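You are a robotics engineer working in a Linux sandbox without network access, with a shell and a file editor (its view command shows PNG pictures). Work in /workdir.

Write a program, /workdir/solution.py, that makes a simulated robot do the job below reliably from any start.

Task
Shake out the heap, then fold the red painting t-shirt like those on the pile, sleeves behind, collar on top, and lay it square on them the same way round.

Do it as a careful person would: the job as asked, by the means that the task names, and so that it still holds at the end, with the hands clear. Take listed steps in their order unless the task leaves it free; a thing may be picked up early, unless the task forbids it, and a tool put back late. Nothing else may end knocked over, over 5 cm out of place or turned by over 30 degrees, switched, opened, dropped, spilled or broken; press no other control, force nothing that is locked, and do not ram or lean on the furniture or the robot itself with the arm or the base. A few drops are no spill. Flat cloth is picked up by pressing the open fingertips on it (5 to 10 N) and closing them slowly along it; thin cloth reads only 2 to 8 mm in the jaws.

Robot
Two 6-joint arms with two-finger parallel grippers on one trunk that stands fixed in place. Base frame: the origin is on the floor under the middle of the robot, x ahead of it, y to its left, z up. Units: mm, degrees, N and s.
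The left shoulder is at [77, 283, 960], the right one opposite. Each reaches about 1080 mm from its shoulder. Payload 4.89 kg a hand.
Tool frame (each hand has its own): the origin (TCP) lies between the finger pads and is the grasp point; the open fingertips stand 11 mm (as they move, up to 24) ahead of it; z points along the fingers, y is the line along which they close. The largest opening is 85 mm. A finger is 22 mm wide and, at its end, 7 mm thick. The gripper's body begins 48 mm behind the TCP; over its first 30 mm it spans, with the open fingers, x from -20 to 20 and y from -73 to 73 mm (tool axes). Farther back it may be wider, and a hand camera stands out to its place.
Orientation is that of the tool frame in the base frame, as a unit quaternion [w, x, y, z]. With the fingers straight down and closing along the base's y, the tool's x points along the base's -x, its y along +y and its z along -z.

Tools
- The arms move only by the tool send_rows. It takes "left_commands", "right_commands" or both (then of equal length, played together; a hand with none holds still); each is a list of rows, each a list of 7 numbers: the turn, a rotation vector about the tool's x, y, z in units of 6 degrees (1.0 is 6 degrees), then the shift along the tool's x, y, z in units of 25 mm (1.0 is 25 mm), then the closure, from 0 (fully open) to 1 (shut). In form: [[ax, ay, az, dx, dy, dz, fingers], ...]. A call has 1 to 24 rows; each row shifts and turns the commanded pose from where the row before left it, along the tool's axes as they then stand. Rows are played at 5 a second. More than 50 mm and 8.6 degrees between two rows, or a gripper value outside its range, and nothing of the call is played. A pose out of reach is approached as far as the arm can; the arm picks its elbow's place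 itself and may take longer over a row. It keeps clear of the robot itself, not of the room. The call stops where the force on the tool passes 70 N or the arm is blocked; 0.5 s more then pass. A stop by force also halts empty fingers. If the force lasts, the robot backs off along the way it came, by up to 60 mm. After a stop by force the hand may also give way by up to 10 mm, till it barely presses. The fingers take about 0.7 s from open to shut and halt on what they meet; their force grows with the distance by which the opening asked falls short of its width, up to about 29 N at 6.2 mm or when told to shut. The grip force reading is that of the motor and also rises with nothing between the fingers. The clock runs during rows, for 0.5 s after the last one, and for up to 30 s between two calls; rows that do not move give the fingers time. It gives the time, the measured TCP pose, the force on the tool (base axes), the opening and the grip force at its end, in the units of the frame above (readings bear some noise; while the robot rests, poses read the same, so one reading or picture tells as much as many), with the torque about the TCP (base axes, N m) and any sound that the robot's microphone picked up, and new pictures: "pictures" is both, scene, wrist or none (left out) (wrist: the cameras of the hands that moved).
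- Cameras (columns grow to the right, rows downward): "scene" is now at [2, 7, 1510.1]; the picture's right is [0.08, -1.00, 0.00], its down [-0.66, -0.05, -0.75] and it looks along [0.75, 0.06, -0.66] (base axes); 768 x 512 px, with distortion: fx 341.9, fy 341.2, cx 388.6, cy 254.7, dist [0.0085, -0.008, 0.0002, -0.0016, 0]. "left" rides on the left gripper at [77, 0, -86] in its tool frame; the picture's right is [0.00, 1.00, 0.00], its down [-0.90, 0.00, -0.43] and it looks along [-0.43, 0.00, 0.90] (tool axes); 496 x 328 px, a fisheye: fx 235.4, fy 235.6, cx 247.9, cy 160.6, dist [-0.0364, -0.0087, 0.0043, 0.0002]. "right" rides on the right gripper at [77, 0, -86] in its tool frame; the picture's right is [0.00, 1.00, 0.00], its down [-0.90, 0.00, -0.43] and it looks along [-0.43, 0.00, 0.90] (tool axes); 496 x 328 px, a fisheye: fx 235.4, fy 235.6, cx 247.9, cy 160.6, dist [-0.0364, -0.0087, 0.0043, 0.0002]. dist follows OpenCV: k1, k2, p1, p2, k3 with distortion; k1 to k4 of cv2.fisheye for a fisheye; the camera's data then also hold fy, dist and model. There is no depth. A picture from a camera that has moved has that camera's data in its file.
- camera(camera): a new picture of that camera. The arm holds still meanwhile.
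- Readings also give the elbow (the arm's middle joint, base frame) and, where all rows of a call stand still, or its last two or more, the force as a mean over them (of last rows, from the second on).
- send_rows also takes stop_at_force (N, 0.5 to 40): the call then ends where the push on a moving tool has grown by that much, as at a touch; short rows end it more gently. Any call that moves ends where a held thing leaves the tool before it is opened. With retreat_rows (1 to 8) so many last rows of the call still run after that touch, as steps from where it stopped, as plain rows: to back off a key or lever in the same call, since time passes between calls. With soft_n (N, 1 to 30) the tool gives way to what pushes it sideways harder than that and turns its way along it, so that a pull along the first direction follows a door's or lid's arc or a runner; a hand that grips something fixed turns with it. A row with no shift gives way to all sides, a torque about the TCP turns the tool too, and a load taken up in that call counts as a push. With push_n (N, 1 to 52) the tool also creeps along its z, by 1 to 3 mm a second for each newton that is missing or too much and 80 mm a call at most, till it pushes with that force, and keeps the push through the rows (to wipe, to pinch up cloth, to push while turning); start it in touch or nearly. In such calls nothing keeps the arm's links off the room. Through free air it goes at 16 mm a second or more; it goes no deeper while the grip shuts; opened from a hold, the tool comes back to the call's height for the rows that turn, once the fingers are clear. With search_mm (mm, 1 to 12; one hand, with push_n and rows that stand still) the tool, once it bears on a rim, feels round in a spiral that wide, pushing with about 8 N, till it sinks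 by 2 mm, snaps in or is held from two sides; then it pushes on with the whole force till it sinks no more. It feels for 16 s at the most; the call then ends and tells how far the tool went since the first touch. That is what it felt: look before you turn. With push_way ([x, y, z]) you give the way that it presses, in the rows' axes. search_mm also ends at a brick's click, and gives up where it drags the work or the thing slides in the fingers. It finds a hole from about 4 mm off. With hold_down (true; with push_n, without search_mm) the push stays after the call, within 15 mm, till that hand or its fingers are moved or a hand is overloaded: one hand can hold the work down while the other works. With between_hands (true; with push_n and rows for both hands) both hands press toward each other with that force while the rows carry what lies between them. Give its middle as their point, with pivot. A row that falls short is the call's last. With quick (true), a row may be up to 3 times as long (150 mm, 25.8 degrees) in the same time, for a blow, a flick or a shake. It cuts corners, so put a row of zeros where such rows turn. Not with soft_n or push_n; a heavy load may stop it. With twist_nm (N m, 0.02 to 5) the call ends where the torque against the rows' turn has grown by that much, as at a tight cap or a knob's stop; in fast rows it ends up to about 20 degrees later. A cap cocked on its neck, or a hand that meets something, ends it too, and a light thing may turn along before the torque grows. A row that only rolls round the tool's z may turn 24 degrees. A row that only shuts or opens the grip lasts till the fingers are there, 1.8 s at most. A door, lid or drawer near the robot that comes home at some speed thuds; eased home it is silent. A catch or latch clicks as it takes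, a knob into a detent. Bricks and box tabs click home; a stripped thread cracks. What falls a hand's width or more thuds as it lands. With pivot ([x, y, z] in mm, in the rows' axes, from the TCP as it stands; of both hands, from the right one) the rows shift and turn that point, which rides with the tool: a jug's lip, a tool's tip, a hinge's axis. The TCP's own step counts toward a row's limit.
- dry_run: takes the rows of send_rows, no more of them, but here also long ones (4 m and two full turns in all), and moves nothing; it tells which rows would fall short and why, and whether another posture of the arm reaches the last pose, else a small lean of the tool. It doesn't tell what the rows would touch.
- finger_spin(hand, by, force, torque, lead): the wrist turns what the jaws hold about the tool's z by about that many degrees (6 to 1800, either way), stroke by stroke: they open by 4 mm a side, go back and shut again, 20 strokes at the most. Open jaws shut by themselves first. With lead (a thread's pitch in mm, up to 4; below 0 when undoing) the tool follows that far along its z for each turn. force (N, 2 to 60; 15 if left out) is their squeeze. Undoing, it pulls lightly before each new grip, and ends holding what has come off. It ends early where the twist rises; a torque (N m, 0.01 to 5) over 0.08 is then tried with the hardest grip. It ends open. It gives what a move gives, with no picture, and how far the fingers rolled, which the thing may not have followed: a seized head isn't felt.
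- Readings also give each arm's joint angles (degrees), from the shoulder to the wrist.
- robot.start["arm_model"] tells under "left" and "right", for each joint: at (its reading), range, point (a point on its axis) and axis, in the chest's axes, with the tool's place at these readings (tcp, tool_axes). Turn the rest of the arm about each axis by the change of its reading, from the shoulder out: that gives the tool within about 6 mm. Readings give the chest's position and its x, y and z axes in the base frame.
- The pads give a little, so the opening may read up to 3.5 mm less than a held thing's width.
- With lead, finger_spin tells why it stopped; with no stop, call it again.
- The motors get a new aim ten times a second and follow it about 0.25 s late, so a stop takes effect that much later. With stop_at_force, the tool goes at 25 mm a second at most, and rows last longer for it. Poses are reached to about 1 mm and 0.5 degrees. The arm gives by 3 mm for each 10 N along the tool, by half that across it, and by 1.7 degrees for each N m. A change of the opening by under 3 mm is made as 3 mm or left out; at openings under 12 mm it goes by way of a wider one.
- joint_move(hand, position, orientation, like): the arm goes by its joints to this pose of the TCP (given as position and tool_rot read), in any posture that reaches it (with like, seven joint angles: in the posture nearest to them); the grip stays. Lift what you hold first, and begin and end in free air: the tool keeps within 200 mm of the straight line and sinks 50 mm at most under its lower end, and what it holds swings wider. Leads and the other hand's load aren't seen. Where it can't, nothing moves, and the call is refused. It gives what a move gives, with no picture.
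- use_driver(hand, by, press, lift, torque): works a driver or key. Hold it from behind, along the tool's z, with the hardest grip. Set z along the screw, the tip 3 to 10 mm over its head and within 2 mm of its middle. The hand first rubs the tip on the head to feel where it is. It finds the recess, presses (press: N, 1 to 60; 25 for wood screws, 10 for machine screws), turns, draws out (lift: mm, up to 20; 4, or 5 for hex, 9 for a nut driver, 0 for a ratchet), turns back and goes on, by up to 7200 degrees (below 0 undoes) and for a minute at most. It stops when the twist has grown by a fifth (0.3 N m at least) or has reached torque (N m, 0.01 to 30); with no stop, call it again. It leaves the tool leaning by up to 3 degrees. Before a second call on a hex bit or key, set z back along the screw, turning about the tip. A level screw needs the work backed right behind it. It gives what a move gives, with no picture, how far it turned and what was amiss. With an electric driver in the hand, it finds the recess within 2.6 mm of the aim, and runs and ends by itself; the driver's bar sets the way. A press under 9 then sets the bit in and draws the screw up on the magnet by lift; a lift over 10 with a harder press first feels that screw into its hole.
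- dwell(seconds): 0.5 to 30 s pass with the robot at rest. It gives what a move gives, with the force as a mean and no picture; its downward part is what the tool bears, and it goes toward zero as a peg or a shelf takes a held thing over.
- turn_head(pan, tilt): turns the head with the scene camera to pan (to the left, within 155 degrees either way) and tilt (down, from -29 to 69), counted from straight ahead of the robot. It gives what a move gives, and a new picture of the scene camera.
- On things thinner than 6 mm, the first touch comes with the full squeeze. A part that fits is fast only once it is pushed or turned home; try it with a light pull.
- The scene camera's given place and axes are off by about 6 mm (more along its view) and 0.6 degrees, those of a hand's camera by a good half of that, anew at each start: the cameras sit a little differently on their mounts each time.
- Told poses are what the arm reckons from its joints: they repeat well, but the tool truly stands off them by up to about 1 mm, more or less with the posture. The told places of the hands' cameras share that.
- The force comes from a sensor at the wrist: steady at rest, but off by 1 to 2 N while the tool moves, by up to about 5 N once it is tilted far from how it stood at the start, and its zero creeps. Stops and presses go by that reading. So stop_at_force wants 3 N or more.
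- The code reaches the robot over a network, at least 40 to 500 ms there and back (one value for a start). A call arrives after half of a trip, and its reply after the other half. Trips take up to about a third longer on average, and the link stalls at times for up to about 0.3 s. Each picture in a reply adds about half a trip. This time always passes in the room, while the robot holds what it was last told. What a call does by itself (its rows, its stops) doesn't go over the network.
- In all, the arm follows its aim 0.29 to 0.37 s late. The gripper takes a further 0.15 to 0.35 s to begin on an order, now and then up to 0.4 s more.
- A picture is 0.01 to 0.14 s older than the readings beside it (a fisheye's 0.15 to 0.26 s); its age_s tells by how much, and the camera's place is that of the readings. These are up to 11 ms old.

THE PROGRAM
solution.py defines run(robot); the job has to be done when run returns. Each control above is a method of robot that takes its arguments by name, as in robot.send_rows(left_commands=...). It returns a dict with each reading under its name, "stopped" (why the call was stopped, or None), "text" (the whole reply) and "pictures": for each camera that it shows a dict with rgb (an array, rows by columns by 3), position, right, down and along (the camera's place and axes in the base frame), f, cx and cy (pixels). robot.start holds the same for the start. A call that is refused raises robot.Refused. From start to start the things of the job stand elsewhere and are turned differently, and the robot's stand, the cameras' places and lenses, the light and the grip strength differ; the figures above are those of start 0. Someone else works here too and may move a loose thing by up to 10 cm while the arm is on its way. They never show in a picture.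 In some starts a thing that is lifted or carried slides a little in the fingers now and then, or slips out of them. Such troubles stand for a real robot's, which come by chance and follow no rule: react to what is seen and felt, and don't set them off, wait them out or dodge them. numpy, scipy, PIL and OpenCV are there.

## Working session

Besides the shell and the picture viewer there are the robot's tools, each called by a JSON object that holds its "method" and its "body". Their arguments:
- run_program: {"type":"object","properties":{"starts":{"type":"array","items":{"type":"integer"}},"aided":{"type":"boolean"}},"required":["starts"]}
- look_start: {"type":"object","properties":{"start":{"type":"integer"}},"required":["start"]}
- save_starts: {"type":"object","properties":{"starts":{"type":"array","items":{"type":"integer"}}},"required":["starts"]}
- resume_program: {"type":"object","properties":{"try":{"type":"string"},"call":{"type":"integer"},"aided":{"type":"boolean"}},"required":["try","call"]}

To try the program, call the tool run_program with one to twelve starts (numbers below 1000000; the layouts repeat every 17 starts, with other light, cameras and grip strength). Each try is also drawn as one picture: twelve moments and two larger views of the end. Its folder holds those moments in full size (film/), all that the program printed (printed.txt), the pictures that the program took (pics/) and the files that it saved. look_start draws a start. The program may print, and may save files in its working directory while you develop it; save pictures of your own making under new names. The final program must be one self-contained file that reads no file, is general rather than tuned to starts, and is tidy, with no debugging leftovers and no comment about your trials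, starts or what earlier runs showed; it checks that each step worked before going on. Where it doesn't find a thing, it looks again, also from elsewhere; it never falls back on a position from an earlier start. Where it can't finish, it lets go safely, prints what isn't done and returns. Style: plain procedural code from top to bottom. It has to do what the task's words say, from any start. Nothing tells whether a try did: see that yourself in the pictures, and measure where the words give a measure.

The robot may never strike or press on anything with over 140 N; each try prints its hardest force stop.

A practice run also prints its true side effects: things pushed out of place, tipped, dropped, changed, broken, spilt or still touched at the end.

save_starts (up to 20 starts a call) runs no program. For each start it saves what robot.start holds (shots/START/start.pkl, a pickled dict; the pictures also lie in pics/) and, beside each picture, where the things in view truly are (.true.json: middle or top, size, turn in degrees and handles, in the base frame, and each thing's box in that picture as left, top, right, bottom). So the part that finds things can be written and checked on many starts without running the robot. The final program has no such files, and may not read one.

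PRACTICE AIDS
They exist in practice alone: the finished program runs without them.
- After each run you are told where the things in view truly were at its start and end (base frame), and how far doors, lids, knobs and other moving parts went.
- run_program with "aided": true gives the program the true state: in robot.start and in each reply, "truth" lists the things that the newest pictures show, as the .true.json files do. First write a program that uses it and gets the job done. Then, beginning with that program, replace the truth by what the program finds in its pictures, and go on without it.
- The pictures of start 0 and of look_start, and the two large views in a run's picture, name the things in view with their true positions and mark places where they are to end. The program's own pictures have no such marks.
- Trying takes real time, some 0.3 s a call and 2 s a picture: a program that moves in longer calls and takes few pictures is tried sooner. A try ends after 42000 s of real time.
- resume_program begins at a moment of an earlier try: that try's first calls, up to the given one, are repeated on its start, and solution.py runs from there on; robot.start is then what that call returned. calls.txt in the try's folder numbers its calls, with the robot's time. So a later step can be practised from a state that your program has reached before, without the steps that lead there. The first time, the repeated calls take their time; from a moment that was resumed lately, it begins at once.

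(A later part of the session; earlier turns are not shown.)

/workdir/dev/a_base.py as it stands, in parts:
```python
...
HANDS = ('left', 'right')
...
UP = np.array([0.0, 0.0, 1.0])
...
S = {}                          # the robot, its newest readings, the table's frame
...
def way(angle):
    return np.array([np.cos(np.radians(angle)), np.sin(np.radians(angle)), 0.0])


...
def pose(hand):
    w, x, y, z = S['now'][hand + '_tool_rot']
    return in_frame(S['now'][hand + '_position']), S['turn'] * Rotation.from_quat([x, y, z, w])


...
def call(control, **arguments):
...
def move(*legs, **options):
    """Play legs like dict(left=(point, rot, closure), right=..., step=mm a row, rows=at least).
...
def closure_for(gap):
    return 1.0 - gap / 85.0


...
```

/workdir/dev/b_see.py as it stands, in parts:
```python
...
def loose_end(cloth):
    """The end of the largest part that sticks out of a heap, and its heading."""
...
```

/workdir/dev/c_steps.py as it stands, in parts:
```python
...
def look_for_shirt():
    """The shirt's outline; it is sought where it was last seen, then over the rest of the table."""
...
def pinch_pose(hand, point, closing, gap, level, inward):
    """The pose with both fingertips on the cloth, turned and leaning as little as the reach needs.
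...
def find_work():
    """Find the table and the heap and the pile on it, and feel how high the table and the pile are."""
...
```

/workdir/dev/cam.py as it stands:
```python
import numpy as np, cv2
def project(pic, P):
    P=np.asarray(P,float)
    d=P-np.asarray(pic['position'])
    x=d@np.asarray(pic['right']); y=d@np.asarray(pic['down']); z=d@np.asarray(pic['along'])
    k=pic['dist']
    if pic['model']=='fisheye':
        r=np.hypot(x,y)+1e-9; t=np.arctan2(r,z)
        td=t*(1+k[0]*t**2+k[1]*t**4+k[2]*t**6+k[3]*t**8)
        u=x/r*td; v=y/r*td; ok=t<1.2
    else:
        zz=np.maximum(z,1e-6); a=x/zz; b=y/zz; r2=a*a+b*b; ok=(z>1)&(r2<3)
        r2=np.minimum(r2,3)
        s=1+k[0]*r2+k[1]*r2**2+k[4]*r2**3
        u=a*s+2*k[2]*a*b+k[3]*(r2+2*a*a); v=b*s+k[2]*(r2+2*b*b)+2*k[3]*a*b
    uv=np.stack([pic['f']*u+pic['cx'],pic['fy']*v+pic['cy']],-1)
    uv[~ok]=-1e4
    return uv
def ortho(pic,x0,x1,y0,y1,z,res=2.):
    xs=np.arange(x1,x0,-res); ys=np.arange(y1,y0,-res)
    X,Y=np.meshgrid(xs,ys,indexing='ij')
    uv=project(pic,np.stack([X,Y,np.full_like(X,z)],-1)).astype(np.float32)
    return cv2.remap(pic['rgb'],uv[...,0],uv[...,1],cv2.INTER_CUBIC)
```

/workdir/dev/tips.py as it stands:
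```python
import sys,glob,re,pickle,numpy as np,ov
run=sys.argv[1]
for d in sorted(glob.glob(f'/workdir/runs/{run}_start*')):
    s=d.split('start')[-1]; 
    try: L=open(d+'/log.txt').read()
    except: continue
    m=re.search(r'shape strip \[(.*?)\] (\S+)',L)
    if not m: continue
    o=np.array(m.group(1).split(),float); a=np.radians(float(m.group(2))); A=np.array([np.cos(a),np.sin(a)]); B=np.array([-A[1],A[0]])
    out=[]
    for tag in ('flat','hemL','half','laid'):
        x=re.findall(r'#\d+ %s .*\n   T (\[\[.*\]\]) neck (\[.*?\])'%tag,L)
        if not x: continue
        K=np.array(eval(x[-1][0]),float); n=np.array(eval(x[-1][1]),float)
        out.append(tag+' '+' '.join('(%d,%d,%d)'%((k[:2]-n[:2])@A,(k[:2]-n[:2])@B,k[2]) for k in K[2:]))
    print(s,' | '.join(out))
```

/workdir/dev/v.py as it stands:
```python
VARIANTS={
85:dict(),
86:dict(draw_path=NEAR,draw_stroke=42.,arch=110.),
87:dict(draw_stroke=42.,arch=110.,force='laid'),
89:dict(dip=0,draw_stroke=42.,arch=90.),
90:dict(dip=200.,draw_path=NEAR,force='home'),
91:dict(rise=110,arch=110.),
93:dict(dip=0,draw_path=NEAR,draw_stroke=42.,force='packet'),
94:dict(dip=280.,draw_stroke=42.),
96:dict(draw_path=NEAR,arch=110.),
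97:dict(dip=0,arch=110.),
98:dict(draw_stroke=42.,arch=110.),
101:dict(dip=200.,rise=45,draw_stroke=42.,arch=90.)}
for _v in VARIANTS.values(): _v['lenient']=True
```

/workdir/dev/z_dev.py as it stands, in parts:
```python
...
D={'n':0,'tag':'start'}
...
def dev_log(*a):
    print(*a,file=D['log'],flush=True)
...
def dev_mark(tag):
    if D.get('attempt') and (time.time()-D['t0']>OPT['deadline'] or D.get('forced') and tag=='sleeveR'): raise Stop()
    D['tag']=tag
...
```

View /tmp/m.png

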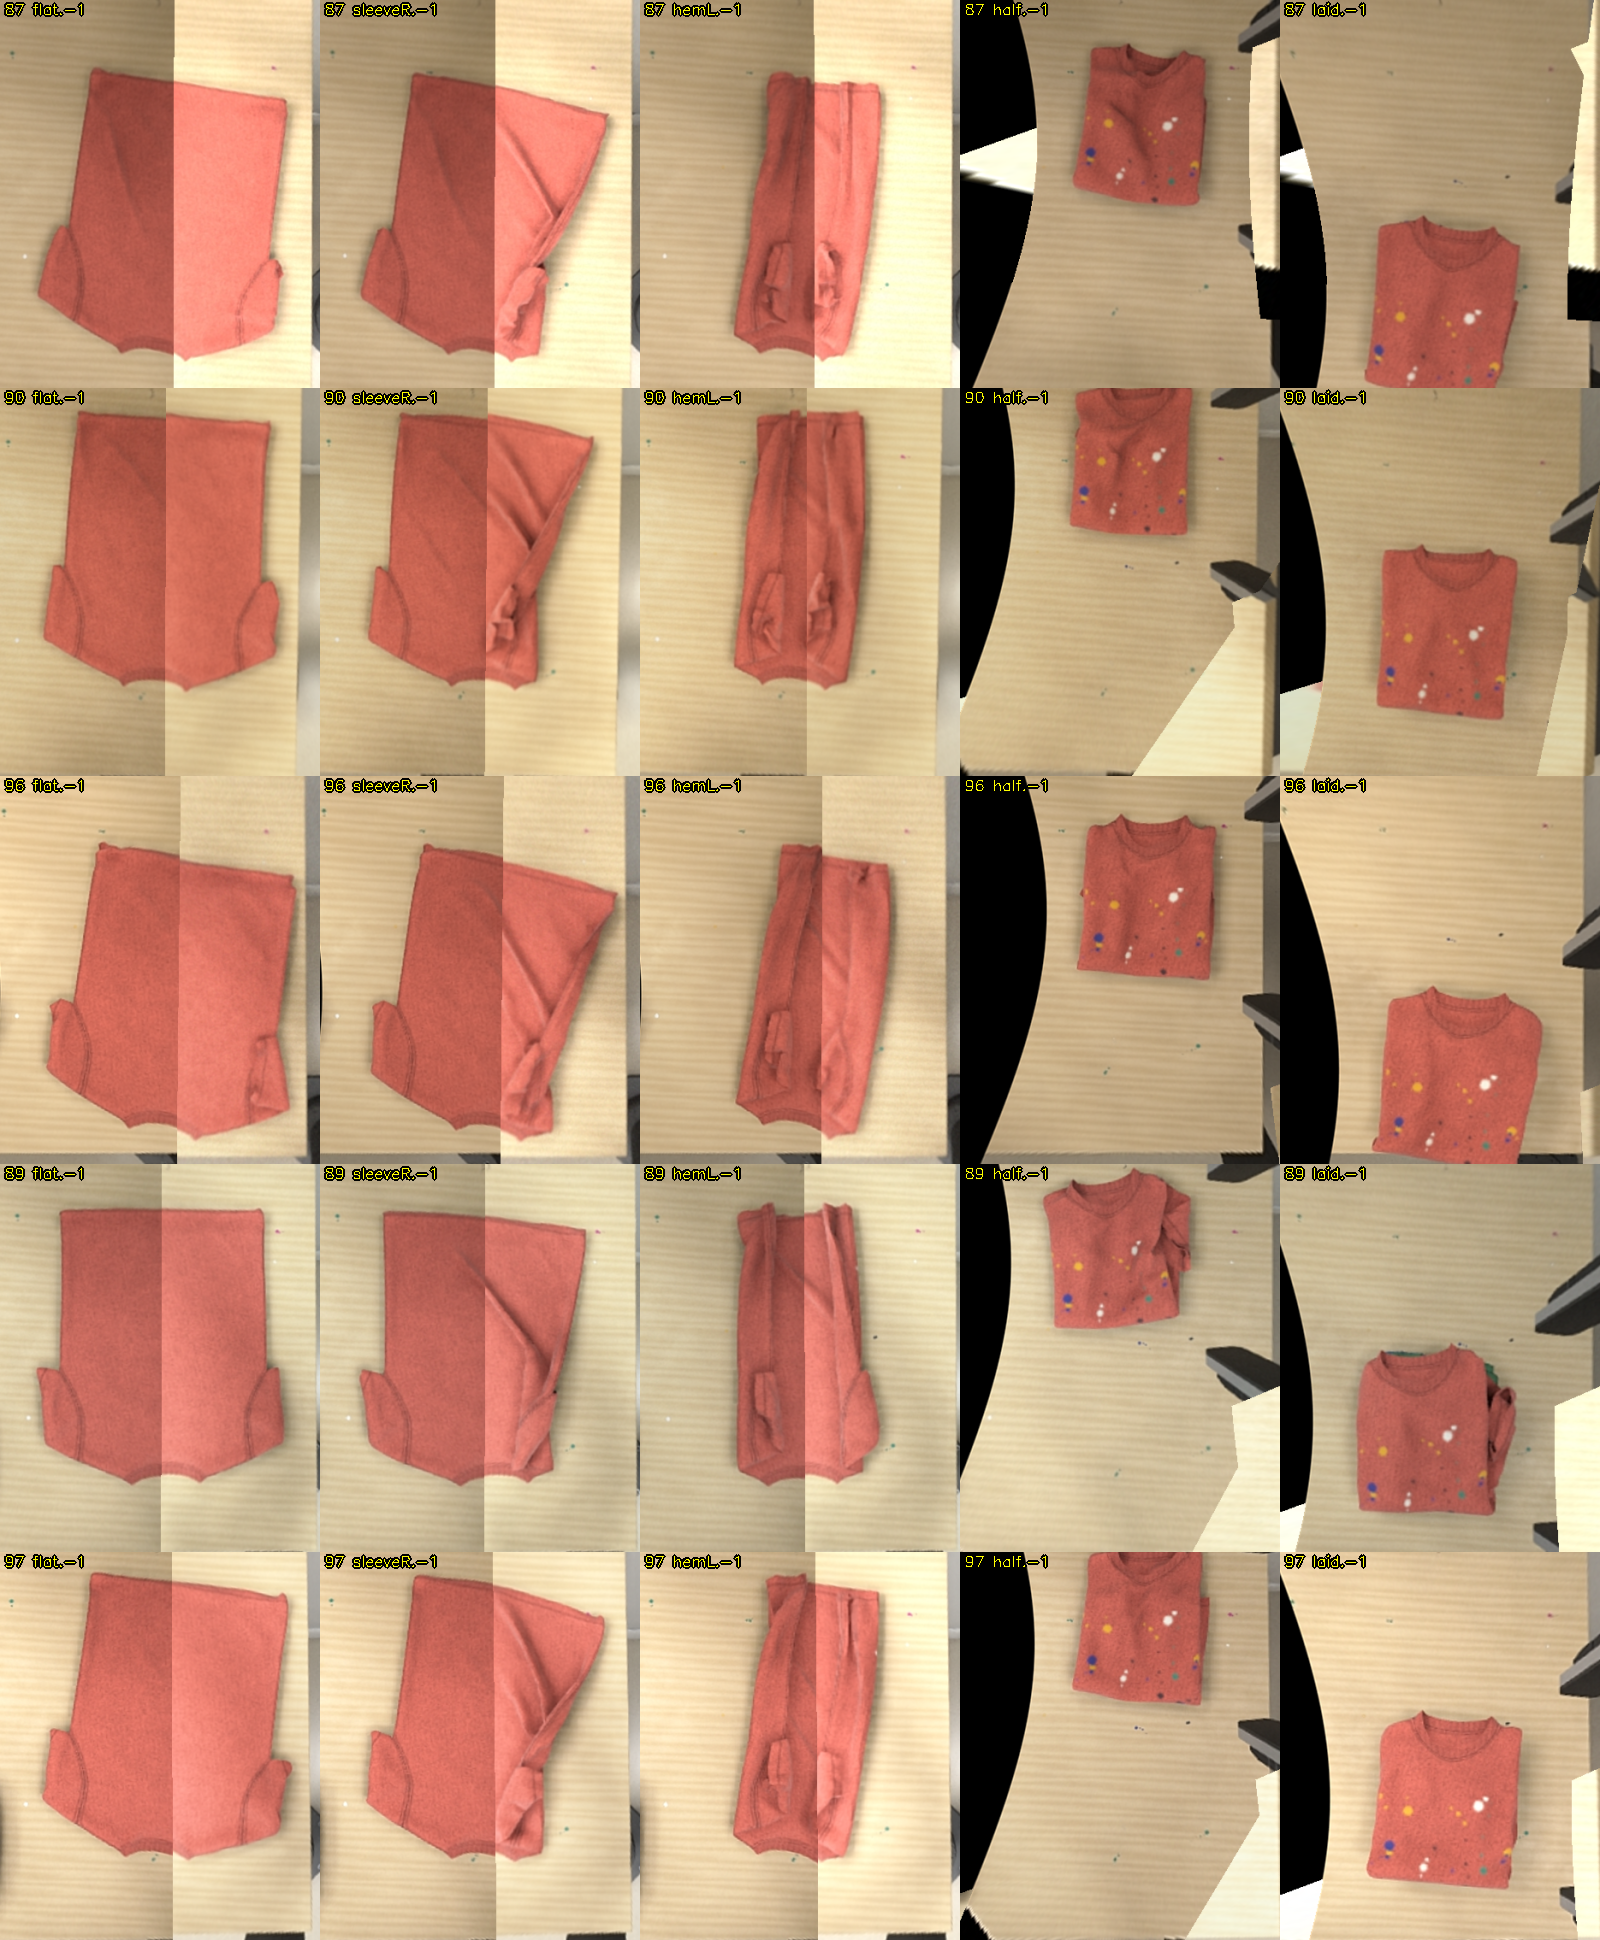

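```bash
cd /workdir/dev; cat > x1.py <<'E'

def raw(hand,rows,**o):
    t=S['now']['time_s']; r0=time.time()
    call('send_rows',pictures='none',**{hand+'_commands':rows},**o)
    S['closure'][hand]=rows[-1][6]; S['pressed'][hand]=3.0
    return round(S['now']['time_s']-t,1),round(time.time()-r0),S['now'][hand+'_finger_gap'],S['now'][hand+'_grasp_force'],round(S['now'][hand+'_force'][2])
def press_and_shut(idle,gap):
    v=D['v']; h='left'; e=0.02
    if v=='A': out=[raw(h,[[0,0,0,e*(-1)**i,0,0,c] for i,c in enumerate((closure_for(gap*.6),closure_for(gap*.3),1,1,1,1))],push_n=7.5)]
    if v=='B': out=[raw(h,[[0,0,0,0,0,0,closure_for(14)]],push_n=7.5),raw(h,[[0,0,0,0,0,-e,1]]*3)]
    if v=='C': out=[raw(h,[[0,0,0,0,0,0,closure_for(14)]],push_n=7.5),raw(h,[[0,0,0,0,0,-z,1] for z in (.05,.05,.05,.3,.5)])]
    if v=='D': out=[raw(h,[[0,0,0,0,0,0,closure_for(1.5)]],push_n=7.5)]
    print('X',v,out); dev_log('X',v,out)
def real_run(robot):
    S.update(robot=robot, now=dict(robot.start), pressed=dict.fromkeys(HANDS, 0.0), untouched=True, collar=None, home=None, load=None,
             closure={hand: max(closure_for(robot.start[hand + '_finger_gap']), 0.0) for hand in HANDS})
    find_work(); dev_mark('heap')
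    cloth=look_for_shirt(); tip,angle=loose_end(cloth)
    for k in range(4):
        if time.time()-D['t0']>1700: break
        D['v']='ABCD'[(k+D['start'])%4]
        point=tip-way(angle)*(22+4*k); gap=55.
        _,_,place,rot=pinch_pose('left',point,angle+90,gap,5.,None)
        if k==0: move(dict(step=110,left=(place-rot.apply([0,0,110.]),rot,closure_for(gap))))
        move(dict(step=48,left=(place-rot.apply([0,0,16.]),rot)),dict(step=17,left=(place,)))
        press_and_shut(None,gap)
        if k<3: move(dict(left=(pose('left')[0]+UP*12,None,closure_for(gap+6))),dict(left=(pose('left')[0]+UP*30,)))
E
./mk.sh a_base.py b_see.py c_steps.py z_dev.py v.py x1.py; python3 -u fake.py 102 | cut -c1-200
```

```text
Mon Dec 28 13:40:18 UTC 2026
102 X C [(3.0, 0, 13.999999999999998, 0.2, 7), (1.8, 0, 3, 0.2, 7)]
X D [(3.0, 0, 3, 0.2, 7)]
X A [(4.0, 0, 3, 0.2, 7)]
X B [(3.0, 0, 13.999999999999998, 0.2, 7), (1.4, 0, 3, 0.2, 7)]
    t 43.7 calls 23 arms 355 ('heap', 8, 5, [5, 6], [[360.0, 102.0, 245.0], [46.0, -345.0, 270.0]]) near 35.0 bad 0 []
```

{"method": "run_program", "body": {"starts": [85,86,87,88,89,90,91,92,93,94,95,96], "aided": true}}

```text
start 85: the program ran to its end; ended at 49 s after 23 calls; force stops 0; side effects: ts shirt is still touched; picture: runs/014_start85/film.png
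truly, at the start (base frame, mm): red painting t-shirt middle [788.0, 73.0, 775.0], its own corners (two of the hem, then the upper outer ends) [[729.0, 46.0, 741.0], [778.0, 96.0, 741.0], [894.0, 68.0, 741.0], [814.0, 36.0, 741.0]], the middle of its top edge [805.0, 52.0, 816.0], 17% lying open
truly, at the end (base frame, mm): red painting t-shirt middle [789.0, 72.0, 773.0], its own corners (two of the hem, then the upper outer ends) [[729.0, 46.0, 741.0], [778.0, 96.0, 741.0], [929.0, 82.0, 749.0], [814.0, 36.0, 741.0]], the middle of its top edge [809.0, 46.0, 802.0], 17% lying open
X B [(2.2, 186, 13.3, 1.7, 9), (6.1, 453, 7.3, 12.9, 5)]
X C [(1.7, 79, 14.7, 1.6, 8), (1.6, 91, 7.3, 16.3, 0)]
X D [(3.1, 119, 7.3, 23.9, 7)]
X A [(7.8, 319, 8.4, 6.8, 7)]

start 86: the program ran to its end; ended at 51 s after 23 calls; force stops 0; side effects: ts shirt is still touched; picture: runs/014_start86/film.png
truly, at the start (base frame, mm): red painting t-shirt middle [604.0, 101.0, 775.0], its own corners (two of the hem, then the upper outer ends) [[541.0, 87.0, 741.0], [599.0, 124.0, 741.0], [707.0, 72.0, 741.0], [622.0, 58.0, 741.0]], the middle of its top edge [616.0, 76.0, 816.0], 17% lying open
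truly, at the end (base frame, mm): red painting t-shirt middle [607.0, 99.0, 772.0], its own corners (two of the hem, then the upper outer ends) [[541.0, 86.0, 741.0], [599.0, 125.0, 741.0], [740.0, 94.0, 747.0], [623.0, 60.0, 741.0]], the middle of its top edge [620.0, 60.0, 787.0], 16% lying open
X C [(2.9, 238, 12.8, 2.5, 8), (1.7, 142, 7.6, 14.0, 0)]
X D [(5.7, 346, 7.6, 18.1, 8)]
X A [(8.3, 347, 8.0, 12.2, 7)]
X B [(1.9, 54, 14.4, 0.7, 8), (1.9, 82, 7.6, 22.0, 5)]

start 87: the program ran to its end; ended at 45 s after 23 calls; force stops 0; side effects: ts shirt is still touched; picture: runs/014_start87/film.png
truly, at the start (base frame, mm): red painting t-shirt middle [631.0, -91.0, 775.0], its own corners (two of the hem, then the upper outer ends) [[568.0, -75.0, 741.0], [637.0, -67.0, 741.0], [709.0, -163.0, 741.0], [627.0, -137.0, 741.0]], the middle of its top edge [630.0, -118.0, 816.0], 17% lying open
truly, at the end (base frame, mm): red painting t-shirt middle [631.0, -92.0, 776.0], its own corners (two of the hem, then the upper outer ends) [[568.0, -75.0, 741.0], [637.0, -67.0, 741.0], [741.0, -173.0, 768.0], [627.0, -137.0, 741.0]], the middle of its top edge [628.0, -121.0, 810.0], 16% lying open; red tape gun middle [694.0, -6.0, 424.0], turned -135.0 degrees
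X D [(2.5, 218, 8.0, 21.7, 8)]
X A [(3.2, 188, 8.0, 19.2, 8)]
X B [(2.3, 101, 14.5, 1.1, 8), (2.0, 106, 8.0, 21.0, 4)]
X C [(2.0, 56, 14.8, 2.0, 8), (1.9, 87, 7.5, 21.1, 0)]

start 88: the program ran to its end; ended at 30 s after 13 calls; force stops 0; side effects: ts shirt is still touched; picture: runs/014_start88/film.png
truly, at the start (base frame, mm): red painting t-shirt middle [616.0, -137.0, 775.0], its own corners (two of the hem, then the upper outer ends) [[561.0, -102.0, 741.0], [629.0, -116.0, 741.0], [670.0, -229.0, 741.0], [599.0, -179.0, 741.0]], the middle of its top edge [608.0, -162.0, 816.0], 17% lying open
truly, at the end (base frame, mm): red painting t-shirt middle [617.0, -138.0, 775.0], its own corners (two of the hem, then the upper outer ends) [[561.0, -102.0, 741.0], [629.0, -116.0, 741.0], [691.0, -234.0, 747.0], [599.0, -179.0, 741.0]], the middle of its top edge [610.0, -165.0, 812.0], 16% lying open; red tape gun middle [694.0, -6.0, 424.0], turned -135.0 degrees
heap <run_path>.Trouble: the robot refused a move: the controller broke the call off; the robot may have moved

start 89: the program ran to its end; ended at 55 s after 23 calls; force stops 0; side effects: ts shirt is still touched; picture: runs/014_start89/film.png
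truly, at the start (base frame, mm): red painting t-shirt middle [557.0, 77.0, 775.0], its own corners (two of the hem, then the upper outer ends) [[492.0, 71.0, 741.0], [555.0, 101.0, 741.0], [655.0, 34.0, 741.0], [568.0, 32.0, 741.0]], the middle of its top edge [566.0, 51.0, 816.0], 17% lying open
truly, at the end (base frame, mm): red painting t-shirt middle [560.0, 75.0, 772.0], its own corners (two of the hem, then the upper outer ends) [[492.0, 71.0, 741.0], [555.0, 101.0, 741.0], [694.0, 39.0, 755.0], [569.0, 34.0, 741.0]], the middle of its top edge [570.0, 39.0, 789.0], 16% lying open
X B [(2.1, 149, 13.7, 1.8, 7), (6.5, 553, 7.6, 17.0, 5)]
X C [(3.4, 79, 13.9, 2.9, 8), (2.1, 82, 7.6, 13.6, 0)]
X D [(2.6, 109, 6.8, 31.3, 7)]
X A [(4.7, 141, 7.6, 34.4, 8)]

start 90: the program ran to its end; ended at 52 s after 23 calls; force stops 0; side effects: ts shirt is still touched; picture: runs/014_start90/film.png
truly, at the start (base frame, mm): red painting t-shirt middle [626.0, -24.0, 775.0], its own corners (two of the hem, then the upper outer ends) [[574.0, -63.0, 741.0], [612.0, -4.0, 741.0], [731.0, -8.0, 741.0], [660.0, -55.0, 741.0]], the middle of its top edge [647.0, -41.0, 816.0], 17% lying open
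truly, at the end (base frame, mm): red painting t-shirt middle [628.0, -25.0, 773.0], its own corners (two of the hem, then the upper outer ends) [[574.0, -63.0, 741.0], [612.0, -4.0, 741.0], [760.0, 15.0, 753.0], [660.0, -55.0, 741.0]], the middle of its top edge [650.0, -46.0, 804.0], 16% lying open
X C [(2.0, 158, 14.5, 1.8, 9), (1.8, 152, 6.7, 10.3, 0)]
X D [(5.9, 342, 6.7, 21.9, 7)]
X A [(3.8, 148, 6.3, 36.7, 7)]
X B [(2.0, 58, 14.1, 0.4, 8), (6.3, 276, 7.1, 16.2, 5)]

start 91: the program ran to its end; ended at 47 s after 23 calls; force stops 0; side effects: ts shirt is still touched; picture: runs/014_start91/film.png
truly, at the start (base frame, mm): red painting t-shirt middle [572.0, -311.0, 775.0], its own corners (two of the hem, then the upper outer ends) [[523.0, -268.0, 741.0], [588.0, -292.0, 741.0], [611.0, -410.0, 741.0], [548.0, -350.0, 741.0]], the middle of its top edge [560.0, -335.0, 816.0], 17% lying open
truly, at the end (base frame, mm): red painting t-shirt middle [571.0, -310.0, 775.0], its own corners (two of the hem, then the upper outer ends) [[523.0, -268.0, 741.0], [588.0, -292.0, 741.0], [638.0, -424.0, 761.0], [549.0, -350.0, 741.0]], the middle of its top edge [548.0, -338.0, 798.0], 16% lying open
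X D [(4.1, 346, 6.9, 31.8, 8)]
X A [(3.9, 243, 7.3, 31.9, 9)]
X B [(2.1, 87, 13.5, 2.0, 8), (6.2, 335, 7.3, 21.6, 6)]
X C [(1.9, 68, 14.5, 1.5, 8), (1.7, 68, 7.3, 20.8, -1)]

start 92: the program ran to its end; ended at 43 s after 23 calls; force stops 0; side effects: ts shirt is still touched; picture: runs/014_start92/film.png
truly, at the start (base frame, mm): red painting t-shirt middle [781.0, 39.0, 775.0], its own corners (two of the hem, then the upper outer ends) [[732.0, -2.0, 741.0], [766.0, 58.0, 741.0], [885.0, 61.0, 741.0], [816.0, 10.0, 741.0]], the middle of its top edge [803.0, 23.0, 816.0], 17% lying open
truly, at the end (base frame, mm): red painting t-shirt middle [784.0, 39.0, 773.0], its own corners (two of the hem, then the upper outer ends) [[732.0, -2.0, 741.0], [766.0, 58.0, 741.0], [912.0, 86.0, 747.0], [816.0, 10.0, 741.0]], the middle of its top edge [810.0, 22.0, 802.0], 16% lying open
X A [(4.1, 364, 7.7, 21.2, 8)]
X B [(2.0, 73, 13.1, 2.3, 7), (1.8, 101, 8.0, 13.8, 6)]
X C [(1.8, 79, 13.4, 2.1, 6), (1.7, 94, 7.7, 17.8, -1)]
X D [(2.9, 121, 7.7, 16.8, 6)]

start 93: the program ran to its end; ended at 49 s after 23 calls; force stops 1, the hardest at 70 N; side effects: ts shirt is still touched; picture: runs/014_start93/film.png
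truly, at the start (base frame, mm): red painting t-shirt middle [625.0, 115.0, 775.0], its own corners (two of the hem, then the upper outer ends) [[580.0, 69.0, 741.0], [608.0, 132.0, 741.0], [727.0, 147.0, 741.0], [663.0, 89.0, 741.0]], the middle of its top edge [649.0, 101.0, 816.0], 17% lying open
truly, at the end (base frame, mm): red painting t-shirt middle [627.0, 115.0, 772.0], its own corners (two of the hem, then the upper outer ends) [[580.0, 69.0, 741.0], [608.0, 132.0, 741.0], [743.0, 177.0, 748.0], [663.0, 90.0, 741.0]], the middle of its top edge [654.0, 96.0, 796.0], 16% lying open
X B [(3.4, 254, 11.6, 3.7, 9), (2.3, 164, 7.1, 15.2, 5)]
X C [(2.3, 83, 12.5, 1.6, 8), (1.9, 97, 8.0, 10.9, 0)]
X D [(2.8, 121, 7.6, 17.7, 8)]
X A [(4.1, 167, 7.6, 15.5, 7)]

start 94: the program ran to its end; ended at 58 s after 23 calls; force stops 1, the hardest at 70 N; side effects: ts shirt is still touched; picture: runs/014_start94/film.png
truly, at the start (base frame, mm): red painting t-shirt middle [638.0, -222.0, 775.0], its own corners (two of the hem, then the upper outer ends) [[575.0, -235.0, 741.0], [633.0, -198.0, 741.0], [740.0, -252.0, 741.0], [655.0, -264.0, 741.0]], the middle of its top edge [650.0, -246.0, 816.0], 17% lying open
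truly, at the end (base frame, mm): red painting t-shirt middle [643.0, -226.0, 770.0], its own corners (two of the hem, then the upper outer ends) [[575.0, -235.0, 741.0], [633.0, -198.0, 741.0], [784.0, -236.0, 764.0], [655.0, -264.0, 741.0]], the middle of its top edge [658.0, -269.0, 783.0], 17% lying open
X C [(3.2, 235, 12.9, 2.0, 7), (2.0, 149, 7.3, 13.8, -1)]
X D [(6.0, 328, 6.9, 16.7, 7)]
X A [(8.4, 390, 7.9, 14.8, 8)]
X B [(2.3, 66, 13.9, 1.6, 9), (2.2, 57, 7.3, 28.4, 8)]

start 95: the program ran to its end; ended at 53 s after 23 calls; force stops 0; side effects: ts shirt is still touched; picture: runs/014_start95/film.png
truly, at the start (base frame, mm): red painting t-shirt middle [777.0, 92.0, 775.0], its own corners (two of the hem, then the upper outer ends) [[714.0, 78.0, 741.0], [772.0, 116.0, 741.0], [880.0, 65.0, 741.0], [795.0, 50.0, 741.0]], the middle of its top edge [790.0, 68.0, 816.0], 17% lying open; folded painting t-shirt middle [642.0, 563.0, 771.0], turned -108.0 degrees; folded painting t-shirt middle [652.0, 564.0, 750.0], turned -111.0 degrees
truly, at the end (base frame, mm): red painting t-shirt middle [778.0, 91.0, 776.0], its own corners (two of the hem, then the upper outer ends) [[714.0, 78.0, 741.0], [772.0, 116.0, 741.0], [914.0, 74.0, 770.0], [796.0, 52.0, 741.0]], the middle of its top edge [786.0, 55.0, 796.0], 16% lying open
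X D [(2.8, 224, 6.8, 27.5, 8)]
X A [(4.4, 245, 7.2, 28.5, 8)]
X B [(2.5, 92, 13.2, 1.8, 9), (6.5, 325, 7.5, 17.3, 5)]
X C [(2.2, 70, 12.8, 1.3, 7), (2.0, 74, 7.2, 26.3, -1)]

start 96: the program ran to its end; ended at 54 s after 23 calls; force stops 0; side effects: ts shirt is still touched; picture: runs/014_start96/film.png
truly, at the start (base frame, mm): red painting t-shirt middle [704.0, 278.0, 775.0], its own corners (two of the hem, then the upper outer ends) [[653.0, 238.0, 741.0], [689.0, 297.0, 741.0], [808.0, 296.0, 741.0], [738.0, 247.0, 741.0]], the middle of its top edge [725.0, 261.0, 816.0], 17% lying open
truly, at the end (base frame, mm): red painting t-shirt middle [707.0, 276.0, 771.0], its own corners (two of the hem, then the upper outer ends) [[653.0, 238.0, 741.0], [689.0, 297.0, 741.0], [836.0, 317.0, 752.0], [738.0, 249.0, 741.0]], the middle of its top edge [734.0, 248.0, 789.0], 16% lying open; red tape gun middle [695.0, 386.0, 424.0], turned -90.0 degrees
X A [(4.8, 393, 6.7, 28.0, 7)]
X B [(2.4, 114, 14.4, 1.4, 9), (6.4, 304, 8.4, 11.4, 7)]
X C [(2.5, 100, 12.7, 1.9, 8), (2.0, 83, 7.9, 19.0, -1)]
X D [(2.8, 96, 7.2, 24.5, 8)]
```

```bash
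cd /workdir/runs; for s in 93 94; do echo == $s; grep -v "^   [TP]" 014_start$s/log.txt | sed -n 2,16p | cut -c1-330; done; grep -h "start send.*STOP" 013*/log.txt 014*/log.txt | sed 's/ r:.*STOP/ /' | cut -c1-200
```

```text
== 93
#1 start came0 real 2 sim 0.0 l:[551, 265, 1082] g85.3 f0.0 F[0, 0, 0] r:[550, -110, 1106] g85.3 f0.1 F[0, 0, 0]  taken
#2 start send2 real 7 sim 1.7 l:[328, 297, 270] g85.3 f0.2 F[0, 0, 0] r:[324, -78, 270] g85.3 f0.0 F[1, 0, 0]  
#3 start send6 real 16 sim 3.8 l:[220, 592, 300] g85.3 f0.1 F[0, 0, 0] r:[283, -387, 270] g85.3 f0.0 F[0, 1, 0]  
pile [210. 740.   0.] 2.034469954313579 [223. 188.] [0.044, 0.024, 0.014, 0.016] 0.96
#4 start send5 real 23 sim 6.1 l:[270, 504, 50] g0.0 f17.6 F[0, 0, 1] r:[283, -386, 270] g85.3 f0.1 F[0, 0, 0]  
#5 start send12 real 33 sim 8.3 l:[269, 505, 24] g9.7 f0.1 F[-1, -1, 3] r:[283, -386, 270] g85.3 f0.0 F[0, 0, 0] STOP stopped in row 8 (left hand): the force on the tool passed its limit at 70 N (the readings are from after the stop); the commanded pose is now the measured one stops so far: 1, the hardest at 70 N | stopped in ro
table felt 738.1 [270. 505.   0.]
#6 start send6 real 40 sim 10.5 l:[210, 740, 90] g0.0 f0.1 F[0, 0, 0] r:[283, -386, 272] g85.3 f0.0 F[0, 1, 0]  stops so far: 1, the hardest at 70 N
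#7 start send12 real 49 sim 12.7 l:[210, 740, 67] g0.0 f0.1 F[0, 0, 0] r:[283, -386, 272] g85.3 f0.1 F[0, 0, 0] STOP stopped in row 8 (left hand): the force on the tool changed by as much as was asked; the commanded pose now lies on the row's line, as far along as the tool got stops so far: 1, the hardest at 70 N | stopped in ro
pile felt 44.8
#8 start send5 real 62 sim 15.3 l:[210, 682, 300] g85.3 f0.0 F[0, 1, 0] r:[284, -386, 271] g85.3 f0.0 F[0, 0, 0]  stops so far: 1, the hardest at 70 N
pile [210. 747.   0.] 3.8512214954070316 [224. 203.] [0.045, 0.021, 0.013, 0.019] 0.95
#9 heap send7 real 73 sim 18.1 l:[455, 97, 245] g85.3 f0.0 F[0, 1, 0] r:[283, -387, 270] g85.3 f0.1 F[0, 0, 0]  stops so far: 1, the hardest at 70 N
pose left [514. 191.] aside, lean (0.0, 0)
#10 heap send5 real 81 sim 20.4 l:[514, 192, 135] g55.2 f0.1 F[0, 0, 1] r:[283, -387, 270] g85.3 f0.1 F[0, 0, 0]  stops so far: 1, the hardest at 70 N
== 94
#1 start came0 real 2 sim 0.0 l:[559, -43, 1078] g85.1 f0.1 F[0, 0, 0] r:[469, -479, 1088] g85.1 f0.1 F[0, 0, 0]  taken
#2 start send2 real 8 sim 2.0 l:[293, 331, 270] g85.1 f0.0 F[0, 0, 0] r:[210, -107, 270] g85.1 f0.1 F[0, 0, 0]  
#3 start send6 real 17 sim 4.3 l:[220, 592, 299] g85.1 f0.1 F[0, 0, -1] r:[212, -230, 270] g85.1 f0.0 F[0, 0, 0]  
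pile [191. 650.   0.] -19.659705882278786 [226. 205.] [0.042, 0.022, 0.013, 0.017] 0.95
#4 start send6 real 25 sim 7.0 l:[252, 414, 51] g0.0 f26.8 F[0, 0, 0] r:[212, -230, 270] g85.1 f0.1 F[0, 0, 0]  
#5 start send12 real 36 sim 9.6 l:[252, 414, 24] g0.0 f27.2 F[0, 0, 0] r:[212, -230, 269] g85.1 f0.0 F[0, 0, 0] STOP stopped in row 8 (left hand): the force on the tool changed by as much as was asked; the commanded pose now lies on the row's line, as far along as the tool got stopped in row 8 (left hand): the force on the tool 
table felt 738.0 [251. 415.   0.]
#6 start send6 real 44 sim 11.8 l:[191, 650, 90] g0.0 f27.0 F[-1, 0, 0] r:[213, -230, 271] g85.1 f0.1 F[0, 0, 0]  
#7 start send11 real 58 sim 14.5 l:[191, 650, 64] g0.0 f27.3 F[-1, 1, 5] r:[212, -230, 271] g85.1 f0.0 F[0, 0, -1] STOP stopped in row 9 (left hand): the force on the tool passed its limit at 70 N (the readings are from after the stop); the commanded pose is now the measured one stops so far: 1, the hardest at 70 N | stopped in 
pile felt 41.5
#8 start send5 real 74 sim 16.6 l:[191, 592, 299] g85.1 f0.1 F[0, 0, 0] r:[212, -230, 271] g85.1 f0.0 F[0, 0, 0]  stops so far: 1, the hardest at 70 N
pile [191. 648.   0.] -19.723904697927736 [230. 208.] [0.044, 0.021, 0.011, 0.017] 0.95
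#9 heap send6 real 86 sim 19.5 l:[363, 167, 244] g84.8 f0.1 F[1, -1, 0] r:[213, -230, 270] g85.1 f0.0 F[0, 0, 0]  stops so far: 1, the hardest at 70 N
pose left [499. 141.] aside, lean (0.0, 9)
#10 heap send4 real 93 sim 21.8 l:[479, 143, 136] g54.8 f0.1 F[0, 0, 0] r:[212, -230, 270] g85.1 f0.1 F[0, 0, 0]  stops so far: 1, the hardest at 70 N
#5 start send11 real 27 sim 8.4 l:[262, 547, 24] g0.0 f29.9 F[0, 0, 0]  stopped in row 8 (left hand): the force on the tool changed by as much as was asked; the commanded pose now lies on the row's li
#7 start send12 real 46 sim 13.0 l:[201, 780, 64] g0.0 f27.3 F[0, -2, 4]  stopped in row 9 (left hand): the force on the tool changed by as much as was asked; the commanded pose now lies on the row's 
#5 start send12 real 24 sim 7.2 l:[286, 481, 24] g0.0 f20.9 F[0, 0, 2]  stopped in row 8 (left hand): the force on the tool changed by as much as was asked; the commanded pose now lies on the row's li
#7 start send11 real 40 sim 11.1 l:[225, 716, 66] g0.0 f21.0 F[0, -1, 2]  stopped in row 7 (left hand): the force on the tool changed by as much as was asked; the commanded pose now lies on the row's 
#5 start send11 real 28 sim 7.5 l:[264, 505, 23] g0.0 f26.5 F[0, 0, 2]  stopped in row 8 (left hand): the force on the tool changed by as much as was asked; the commanded pose now lies on the row's li
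#7 start send12 real 43 sim 11.5 l:[203, 740, 67] g0.0 f26.7 F[0, 0, 0]  stopped in row 7 (left hand): the force on the tool changed by as much as was asked; the commanded pose now lies on the row's l
#5 start send12 real 28 sim 8.6 l:[245, 484, 24] g0.0 f17.2 F[0, 0, 2]  stopped in row 8 (left hand): the force on the tool changed by as much as was asked; the commanded pose now lies on the row's li
#7 start send12 real 44 sim 13.0 l:[185, 719, 66] g0.0 f17.6 F[0, -1, 1]  stopped in row 8 (left hand): the force on the tool changed by as much as was asked; the commanded pose now lies on the row's 
#5 start send12 real 32 sim 9.1 l:[219, 442, 24] g0.0 f32.5 F[0, 0, 1]  stopped in row 8 (left hand): the force on the tool changed by as much as was asked; the commanded pose now lies on the row's li
#7 start send11 real 54 sim 14.0 l:[159, 677, 62] g0.0 f29.7 F[-2, -2, 6]  stopped in row 9 (left hand): the force on the tool changed by as much as was asked; the commanded pose now lies on the row's
#5 start send12 real 31 sim 8.1 l:[285, 518, 24] g0.0 f36.7 F[0, 0, 0]  stopped in row 8 (left hand): the force on the tool changed by as much as was asked; the commanded pose now lies on the row's li
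#7 start send12 real 51 sim 12.8 l:[223, 753, 64] g0.0 f34.4 F[0, -3, 4]  stopped in row 9 (left hand): the force on the tool changed by as much as was asked; the commanded pose now lies on the row's 
#5 start send11 real 27 sim 8.3 l:[247, 403, 24] g0.0 f22.1 F[0, 0, 0]  stopped in row 7 (left hand): the force on the tool changed by as much as was asked; the commanded pose now lies on the row's li
#7 start send12 real 41 sim 12.2 l:[187, 637, 67] g0.0 f22.2 F[0, 0, 0]  stopped in row 7 (left hand): the force on the tool changed by as much as was asked; the commanded pose now lies on the row's l
#5 start send12 real 31 sim 8.6 l:[272, 504, 24] g0.0 f17.4 F[0, 0, 0]  stopped in row 8 (left hand): the force on the tool changed by as much as was asked; the commanded pose now lies on the row's li
#7 start send11 real 50 sim 13.3 l:[211, 737, 63] g0.0 f17.4 F[-4, -6, 13]  stopped in row 9 (left hand): the force on the tool changed by as much as was asked; the commanded pose now lies on the row'
#5 start send12 real 31 sim 9.6 l:[252, 414, 24] g0.0 f27.5 F[0, -1, 1]  stopped in row 8 (left hand): the force on the tool changed by as much as was asked; the commanded pose now lies on the row's l
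#7 start send11 real 50 sim 14.5 l:[191, 649, 64] g0.0 f26.9 F[-1, 0, 4]  stopped in row 9 (left hand): the force on the tool passed its limit at 70 N (the readings are from after the stop); the comma
#5 start send12 real 33 sim 9.2 l:[286, 441, 24] g0.0 f24.6 F[0, -1, 1]  stopped in row 8 (left hand): the force on the tool changed by as much as was asked; the commanded pose now lies on the row's l
#7 start send12 real 49 sim 13.7 l:[225, 675, 67] g0.0 f24.1 F[0, -1, 0]  stopped in row 7 (left hand): the force on the tool changed by as much as was asked; the commanded pose now lies on the row's 
#5 start send12 real 27 sim 8.7 l:[229, 412, 24] g0.0 f17.8 F[0, 0, 0]  stopped in row 8 (left hand): the force on the tool changed by as much as was asked; the commanded pose now lies on the row's li
#7 start send12 real 42 sim 13.0 l:[168, 647, 67] g0.0 f17.6 F[0, 0, 0]  stopped in row 7 (left hand): the force on the tool changed by as much as was asked; the commanded pose now lies on the row's l
#5 start send11 real 23 sim 7.4 l:[280, 459, 24] g0.0 f21.1 F[0, -1, 1]  stopped in row 8 (left hand): the force on the tool changed by as much as was asked; the commanded pose now lies on the row's l
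#7 start send12 real 37 sim 11.4 l:[219, 694, 67] g0.0 f21.4 F[0, 0, -1]  stopped in row 7 (left hand): the force on the tool changed by as much as was asked; the commanded pose now lies on the row's 
#5 start send11 real 34 sim 7.1 l:[285, 481, 23] g0.0 f20.7 F[0, 0, 1]  stopped in row 7 (left hand): the force on the tool changed by as much as was asked; the commanded pose now lies on the row's li
#7 start send12 real 52 sim 11.0 l:[226, 716, 67] g0.0 f21.0 F[0, 0, 0]  stopped in row 7 (left hand): the force on the tool changed by as much as was asked; the commanded pose now lies on the row's l
#5 start send11 real 37 sim 7.4 l:[264, 506, 23] g0.0 f26.8 F[0, -1, 1]  stopped in row 8 (left hand): the force on the tool changed by as much as was asked; the commanded pose now lies on the row's l
#7 start send12 real 54 sim 11.3 l:[203, 740, 68] g0.0 f26.9 F[0, 0, 0]  stopped in row 7 (left hand): the force on the tool changed by as much as was asked; the commanded pose now lies on the row's l
#5 start send12 real 45 sim 8.5 l:[246, 484, 23] g0.0 f17.6 F[1, 0, 2]  stopped in row 8 (left hand): the force on the tool changed by as much as was asked; the commanded pose now lies on the row's li
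#7 start send11 real 64 sim 12.8 l:[185, 719, 67] g0.0 f17.9 F[0, -1, 0]  stopped in row 7 (left hand): the force on the tool changed by as much as was asked; the commanded pose now lies on the row's 
#5 start send12 real 34 sim 8.5 l:[243, 468, 23] g0.0 f33.1 F[-1, 0, 1]  stopped in row 8 (left hand): the force on the tool changed by as much as was asked; the commanded pose now lies on the row's l
#7 start send12 real 53 sim 12.8 l:[183, 704, 67] g0.0 f33.3 F[0, -1, 0]  stopped in row 8 (left hand): the force on the tool changed by as much as was asked; the commanded pose now lies on the row's 
#5 start send12 real 35 sim 9.0 l:[220, 442, 24] g0.0 f32.3 F[0, 0, 1]  stopped in row 8 (left hand): the force on the tool changed by as much as was asked; the commanded pose now lies on the row's li
#7 start send11 real 59 sim 13.9 l:[159, 676, 62] g0.0 f29.7 F[-3, -3, 6]  stopped in row 9 (left hand): the force on the tool changed by as much as was asked; the commanded pose now lies on the row's
#5 start send12 real 40 sim 8.2 l:[285, 518, 24] g0.0 f36.7 F[0, 0, 1]  stopped in row 8 (left hand): the force on the tool changed by as much as was asked; the commanded pose now lies on the row's li
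#7 start send12 real 58 sim 12.3 l:[223, 753, 67] g0.0 f35.7 F[0, 0, 0]  stopped in row 7 (left hand): the force on the tool changed by as much as was asked; the commanded pose now lies on the row's l
#5 start send11 real 31 sim 8.1 l:[246, 402, 24] g0.0 f22.5 F[-1, 1, 1]  stopped in row 7 (left hand): the force on the tool changed by as much as was asked; the commanded pose now lies on the row's l
#7 start send12 real 49 sim 12.2 l:[187, 637, 67] g0.0 f26.5 F[0, -1, 0]  stopped in row 7 (left hand): the force on the tool changed by as much as was asked; the commanded pose now lies on the row's 
#5 start send12 real 37 sim 7.5 l:[264, 491, 24] g0.0 f18.0 F[0, 0, 2]  stopped in row 8 (left hand): the force on the tool changed by as much as was asked; the commanded pose now lies on the row's li
#7 start send11 real 56 sim 11.5 l:[205, 726, 66] g0.0 f12.0 F[0, -1, 1]  stopped in row 7 (left hand): the force on the tool changed by as much as was asked; the commanded pose now lies on the row's 
#5 start send12 real 33 sim 8.3 l:[269, 505, 24] g9.7 f0.1 F[-1, -1, 3]  stopped in row 8 (left hand): the force on the tool passed its limit at 70 N (the readings are from after the stop); the comman
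#7 start send12 real 49 sim 12.7 l:[210, 740, 67] g0.0 f0.1 F[0, 0, 0]  stopped in row 8 (left hand): the force on the tool changed by as much as was asked; the commanded pose now lies on the row's li
#5 start send12 real 36 sim 9.6 l:[252, 414, 24] g0.0 f27.2 F[0, 0, 0]  stopped in row 8 (left hand): the force on the tool changed by as much as was asked; the commanded pose now lies on the row's li
#7 start send11 real 58 sim 14.5 l:[191, 650, 64] g0.0 f27.3 F[-1, 1, 5]  stopped in row 9 (left hand): the force on the tool passed its limit at 70 N (the readings are from after the stop); the comma
#5 start send12 real 35 sim 9.1 l:[267, 416, 24] g0.0 f24.3 F[0, 0, 1]  stopped in row 8 (left hand): the force on the tool changed by as much as was asked; the commanded pose now lies on the row's li
#7 start send12 real 54 sim 13.5 l:[208, 651, 66] g0.0 f25.0 F[-1, -1, 1]  stopped in row 7 (left hand): the force on the tool changed by as much as was asked; the commanded pose now lies on the row's
#5 start send12 real 46 sim 9.2 l:[285, 440, 24] g0.0 f24.6 F[0, -1, 2]  stopped in row 8 (left hand): the force on the tool changed by as much as was asked; the commanded pose now lies on the row's l
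#7 start send12 real 65 sim 13.8 l:[225, 676, 67] g0.0 f20.6 F[0, 0, 0]  stopped in row 7 (left hand): the force on the tool changed by as much as was asked; the commanded pose now lies on the row's l
```

```bash
cd /workdir/dev; python3 tips.py 011; python3 tips.py 012; python3 ov.py b=0,480,60,460 012 4 400 10 sleeveR.-1,hemR.-1,sleeveL.-1,hemL.-1 84 69 77 75
```

```text
51 flat (135,-152,3) (133,151,3) | hemL (133,-44,23) (124,47,19) | half (-127,-77,22) (-144,67,30) | laid (-117,-83,52) (-100,59,56)
53 flat (109,-209,4) (105,139,4) | hemL (126,-14,19) (104,42,15) | half (-127,-59,11) (-129,35,18) | laid (-125,-40,52) (-117,55,59)
55 flat (109,-181,3) (150,180,3) | hemL (105,-33,17) (165,23,31) | half (-71,-44,12) (-176,0,8) | laid (-57,-55,52) (-122,-7,48)
56 flat (115,-188,10) (98,162,3) | hemL (110,-35,27) (103,41,17) | half (-101,-52,11) (-156,58,28)
57 flat (112,-172,3) (142,133,3) | hemL (122,-46,25) (135,71,23) | half (-101,-43,7) (-125,35,7) | laid (-92,-31,48) (-95,49,53)
59 flat (100,-143,3) (119,140,3) | hemL (90,-21,11) (156,121,3) | half (90,-31,11) (162,118,3)
60 flat (97,-161,3) (111,171,3) | hemL (100,-15,11) (114,54,20) | half (-56,-23,27) (-50,79,11) | laid (-96,-32,67) (-61,73,52)
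61 flat (103,-258,9) (164,113,3) | hemL (104,4,29) (152,58,21) | half (-77,-60,10) (-153,51,25) | laid (-55,-65,49) (-140,42,63)
62 flat (97,-144,3) (125,141,3) | hemL (97,-42,11) (122,69,18) | half (-118,-82,42) (-140,62,15)
64 flat (138,-127,4) (139,135,4) | hemL (131,-70,22) (131,70,12) | half (-99,-75,24) (-112,74,30) | laid (-103,-124,56) (-127,37,60)
65 flat (112,-197,3) (110,153,3) | hemL (119,-35,11) (118,43,19) | half (-152,-96,22) (-145,64,17) | laid (-146,-114,60) (-135,49,60)
67 flat (133,-166,3) (104,166,3) | hemL (133,-28,25) (100,45,16) | half (-140,-76,11) (-135,56,13) | laid (-132,-70,53) (-126,61,53)
69 flat (105,-169,3) (108,163,3) | hemL (101,-40,19) (105,97,18) | half (-132,-71,13) (-88,104,12) | laid (-123,-73,53) (-65,90,53)
75 flat (112,-208,3) (119,167,3) | hemL (123,-28,9) (107,79,28) | half (-78,-26,7) (-96,112,3) | laid (-64,-17,50) (-65,115,43)
77 flat (110,-170,6) (118,163,3) | hemL (106,-62,16) (103,72,19) | half (-75,-39,18) (-125,80,14) | laid (-84,-47,61) (-103,75,52)
78 flat (123,-227,3) (115,169,3) | hemL (107,-65,23) (108,40,18) | half (-90,-99,7) (-77,30,14) | laid (-76,-87,51) (-59,25,52)
84 flat (97,-175,3) (93,169,3) | hemL (74,-33,22) (98,73,12) | half (-132,-135,6) (-96,93,3) | laid (-134,-123,20) (-78,91,44)
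```

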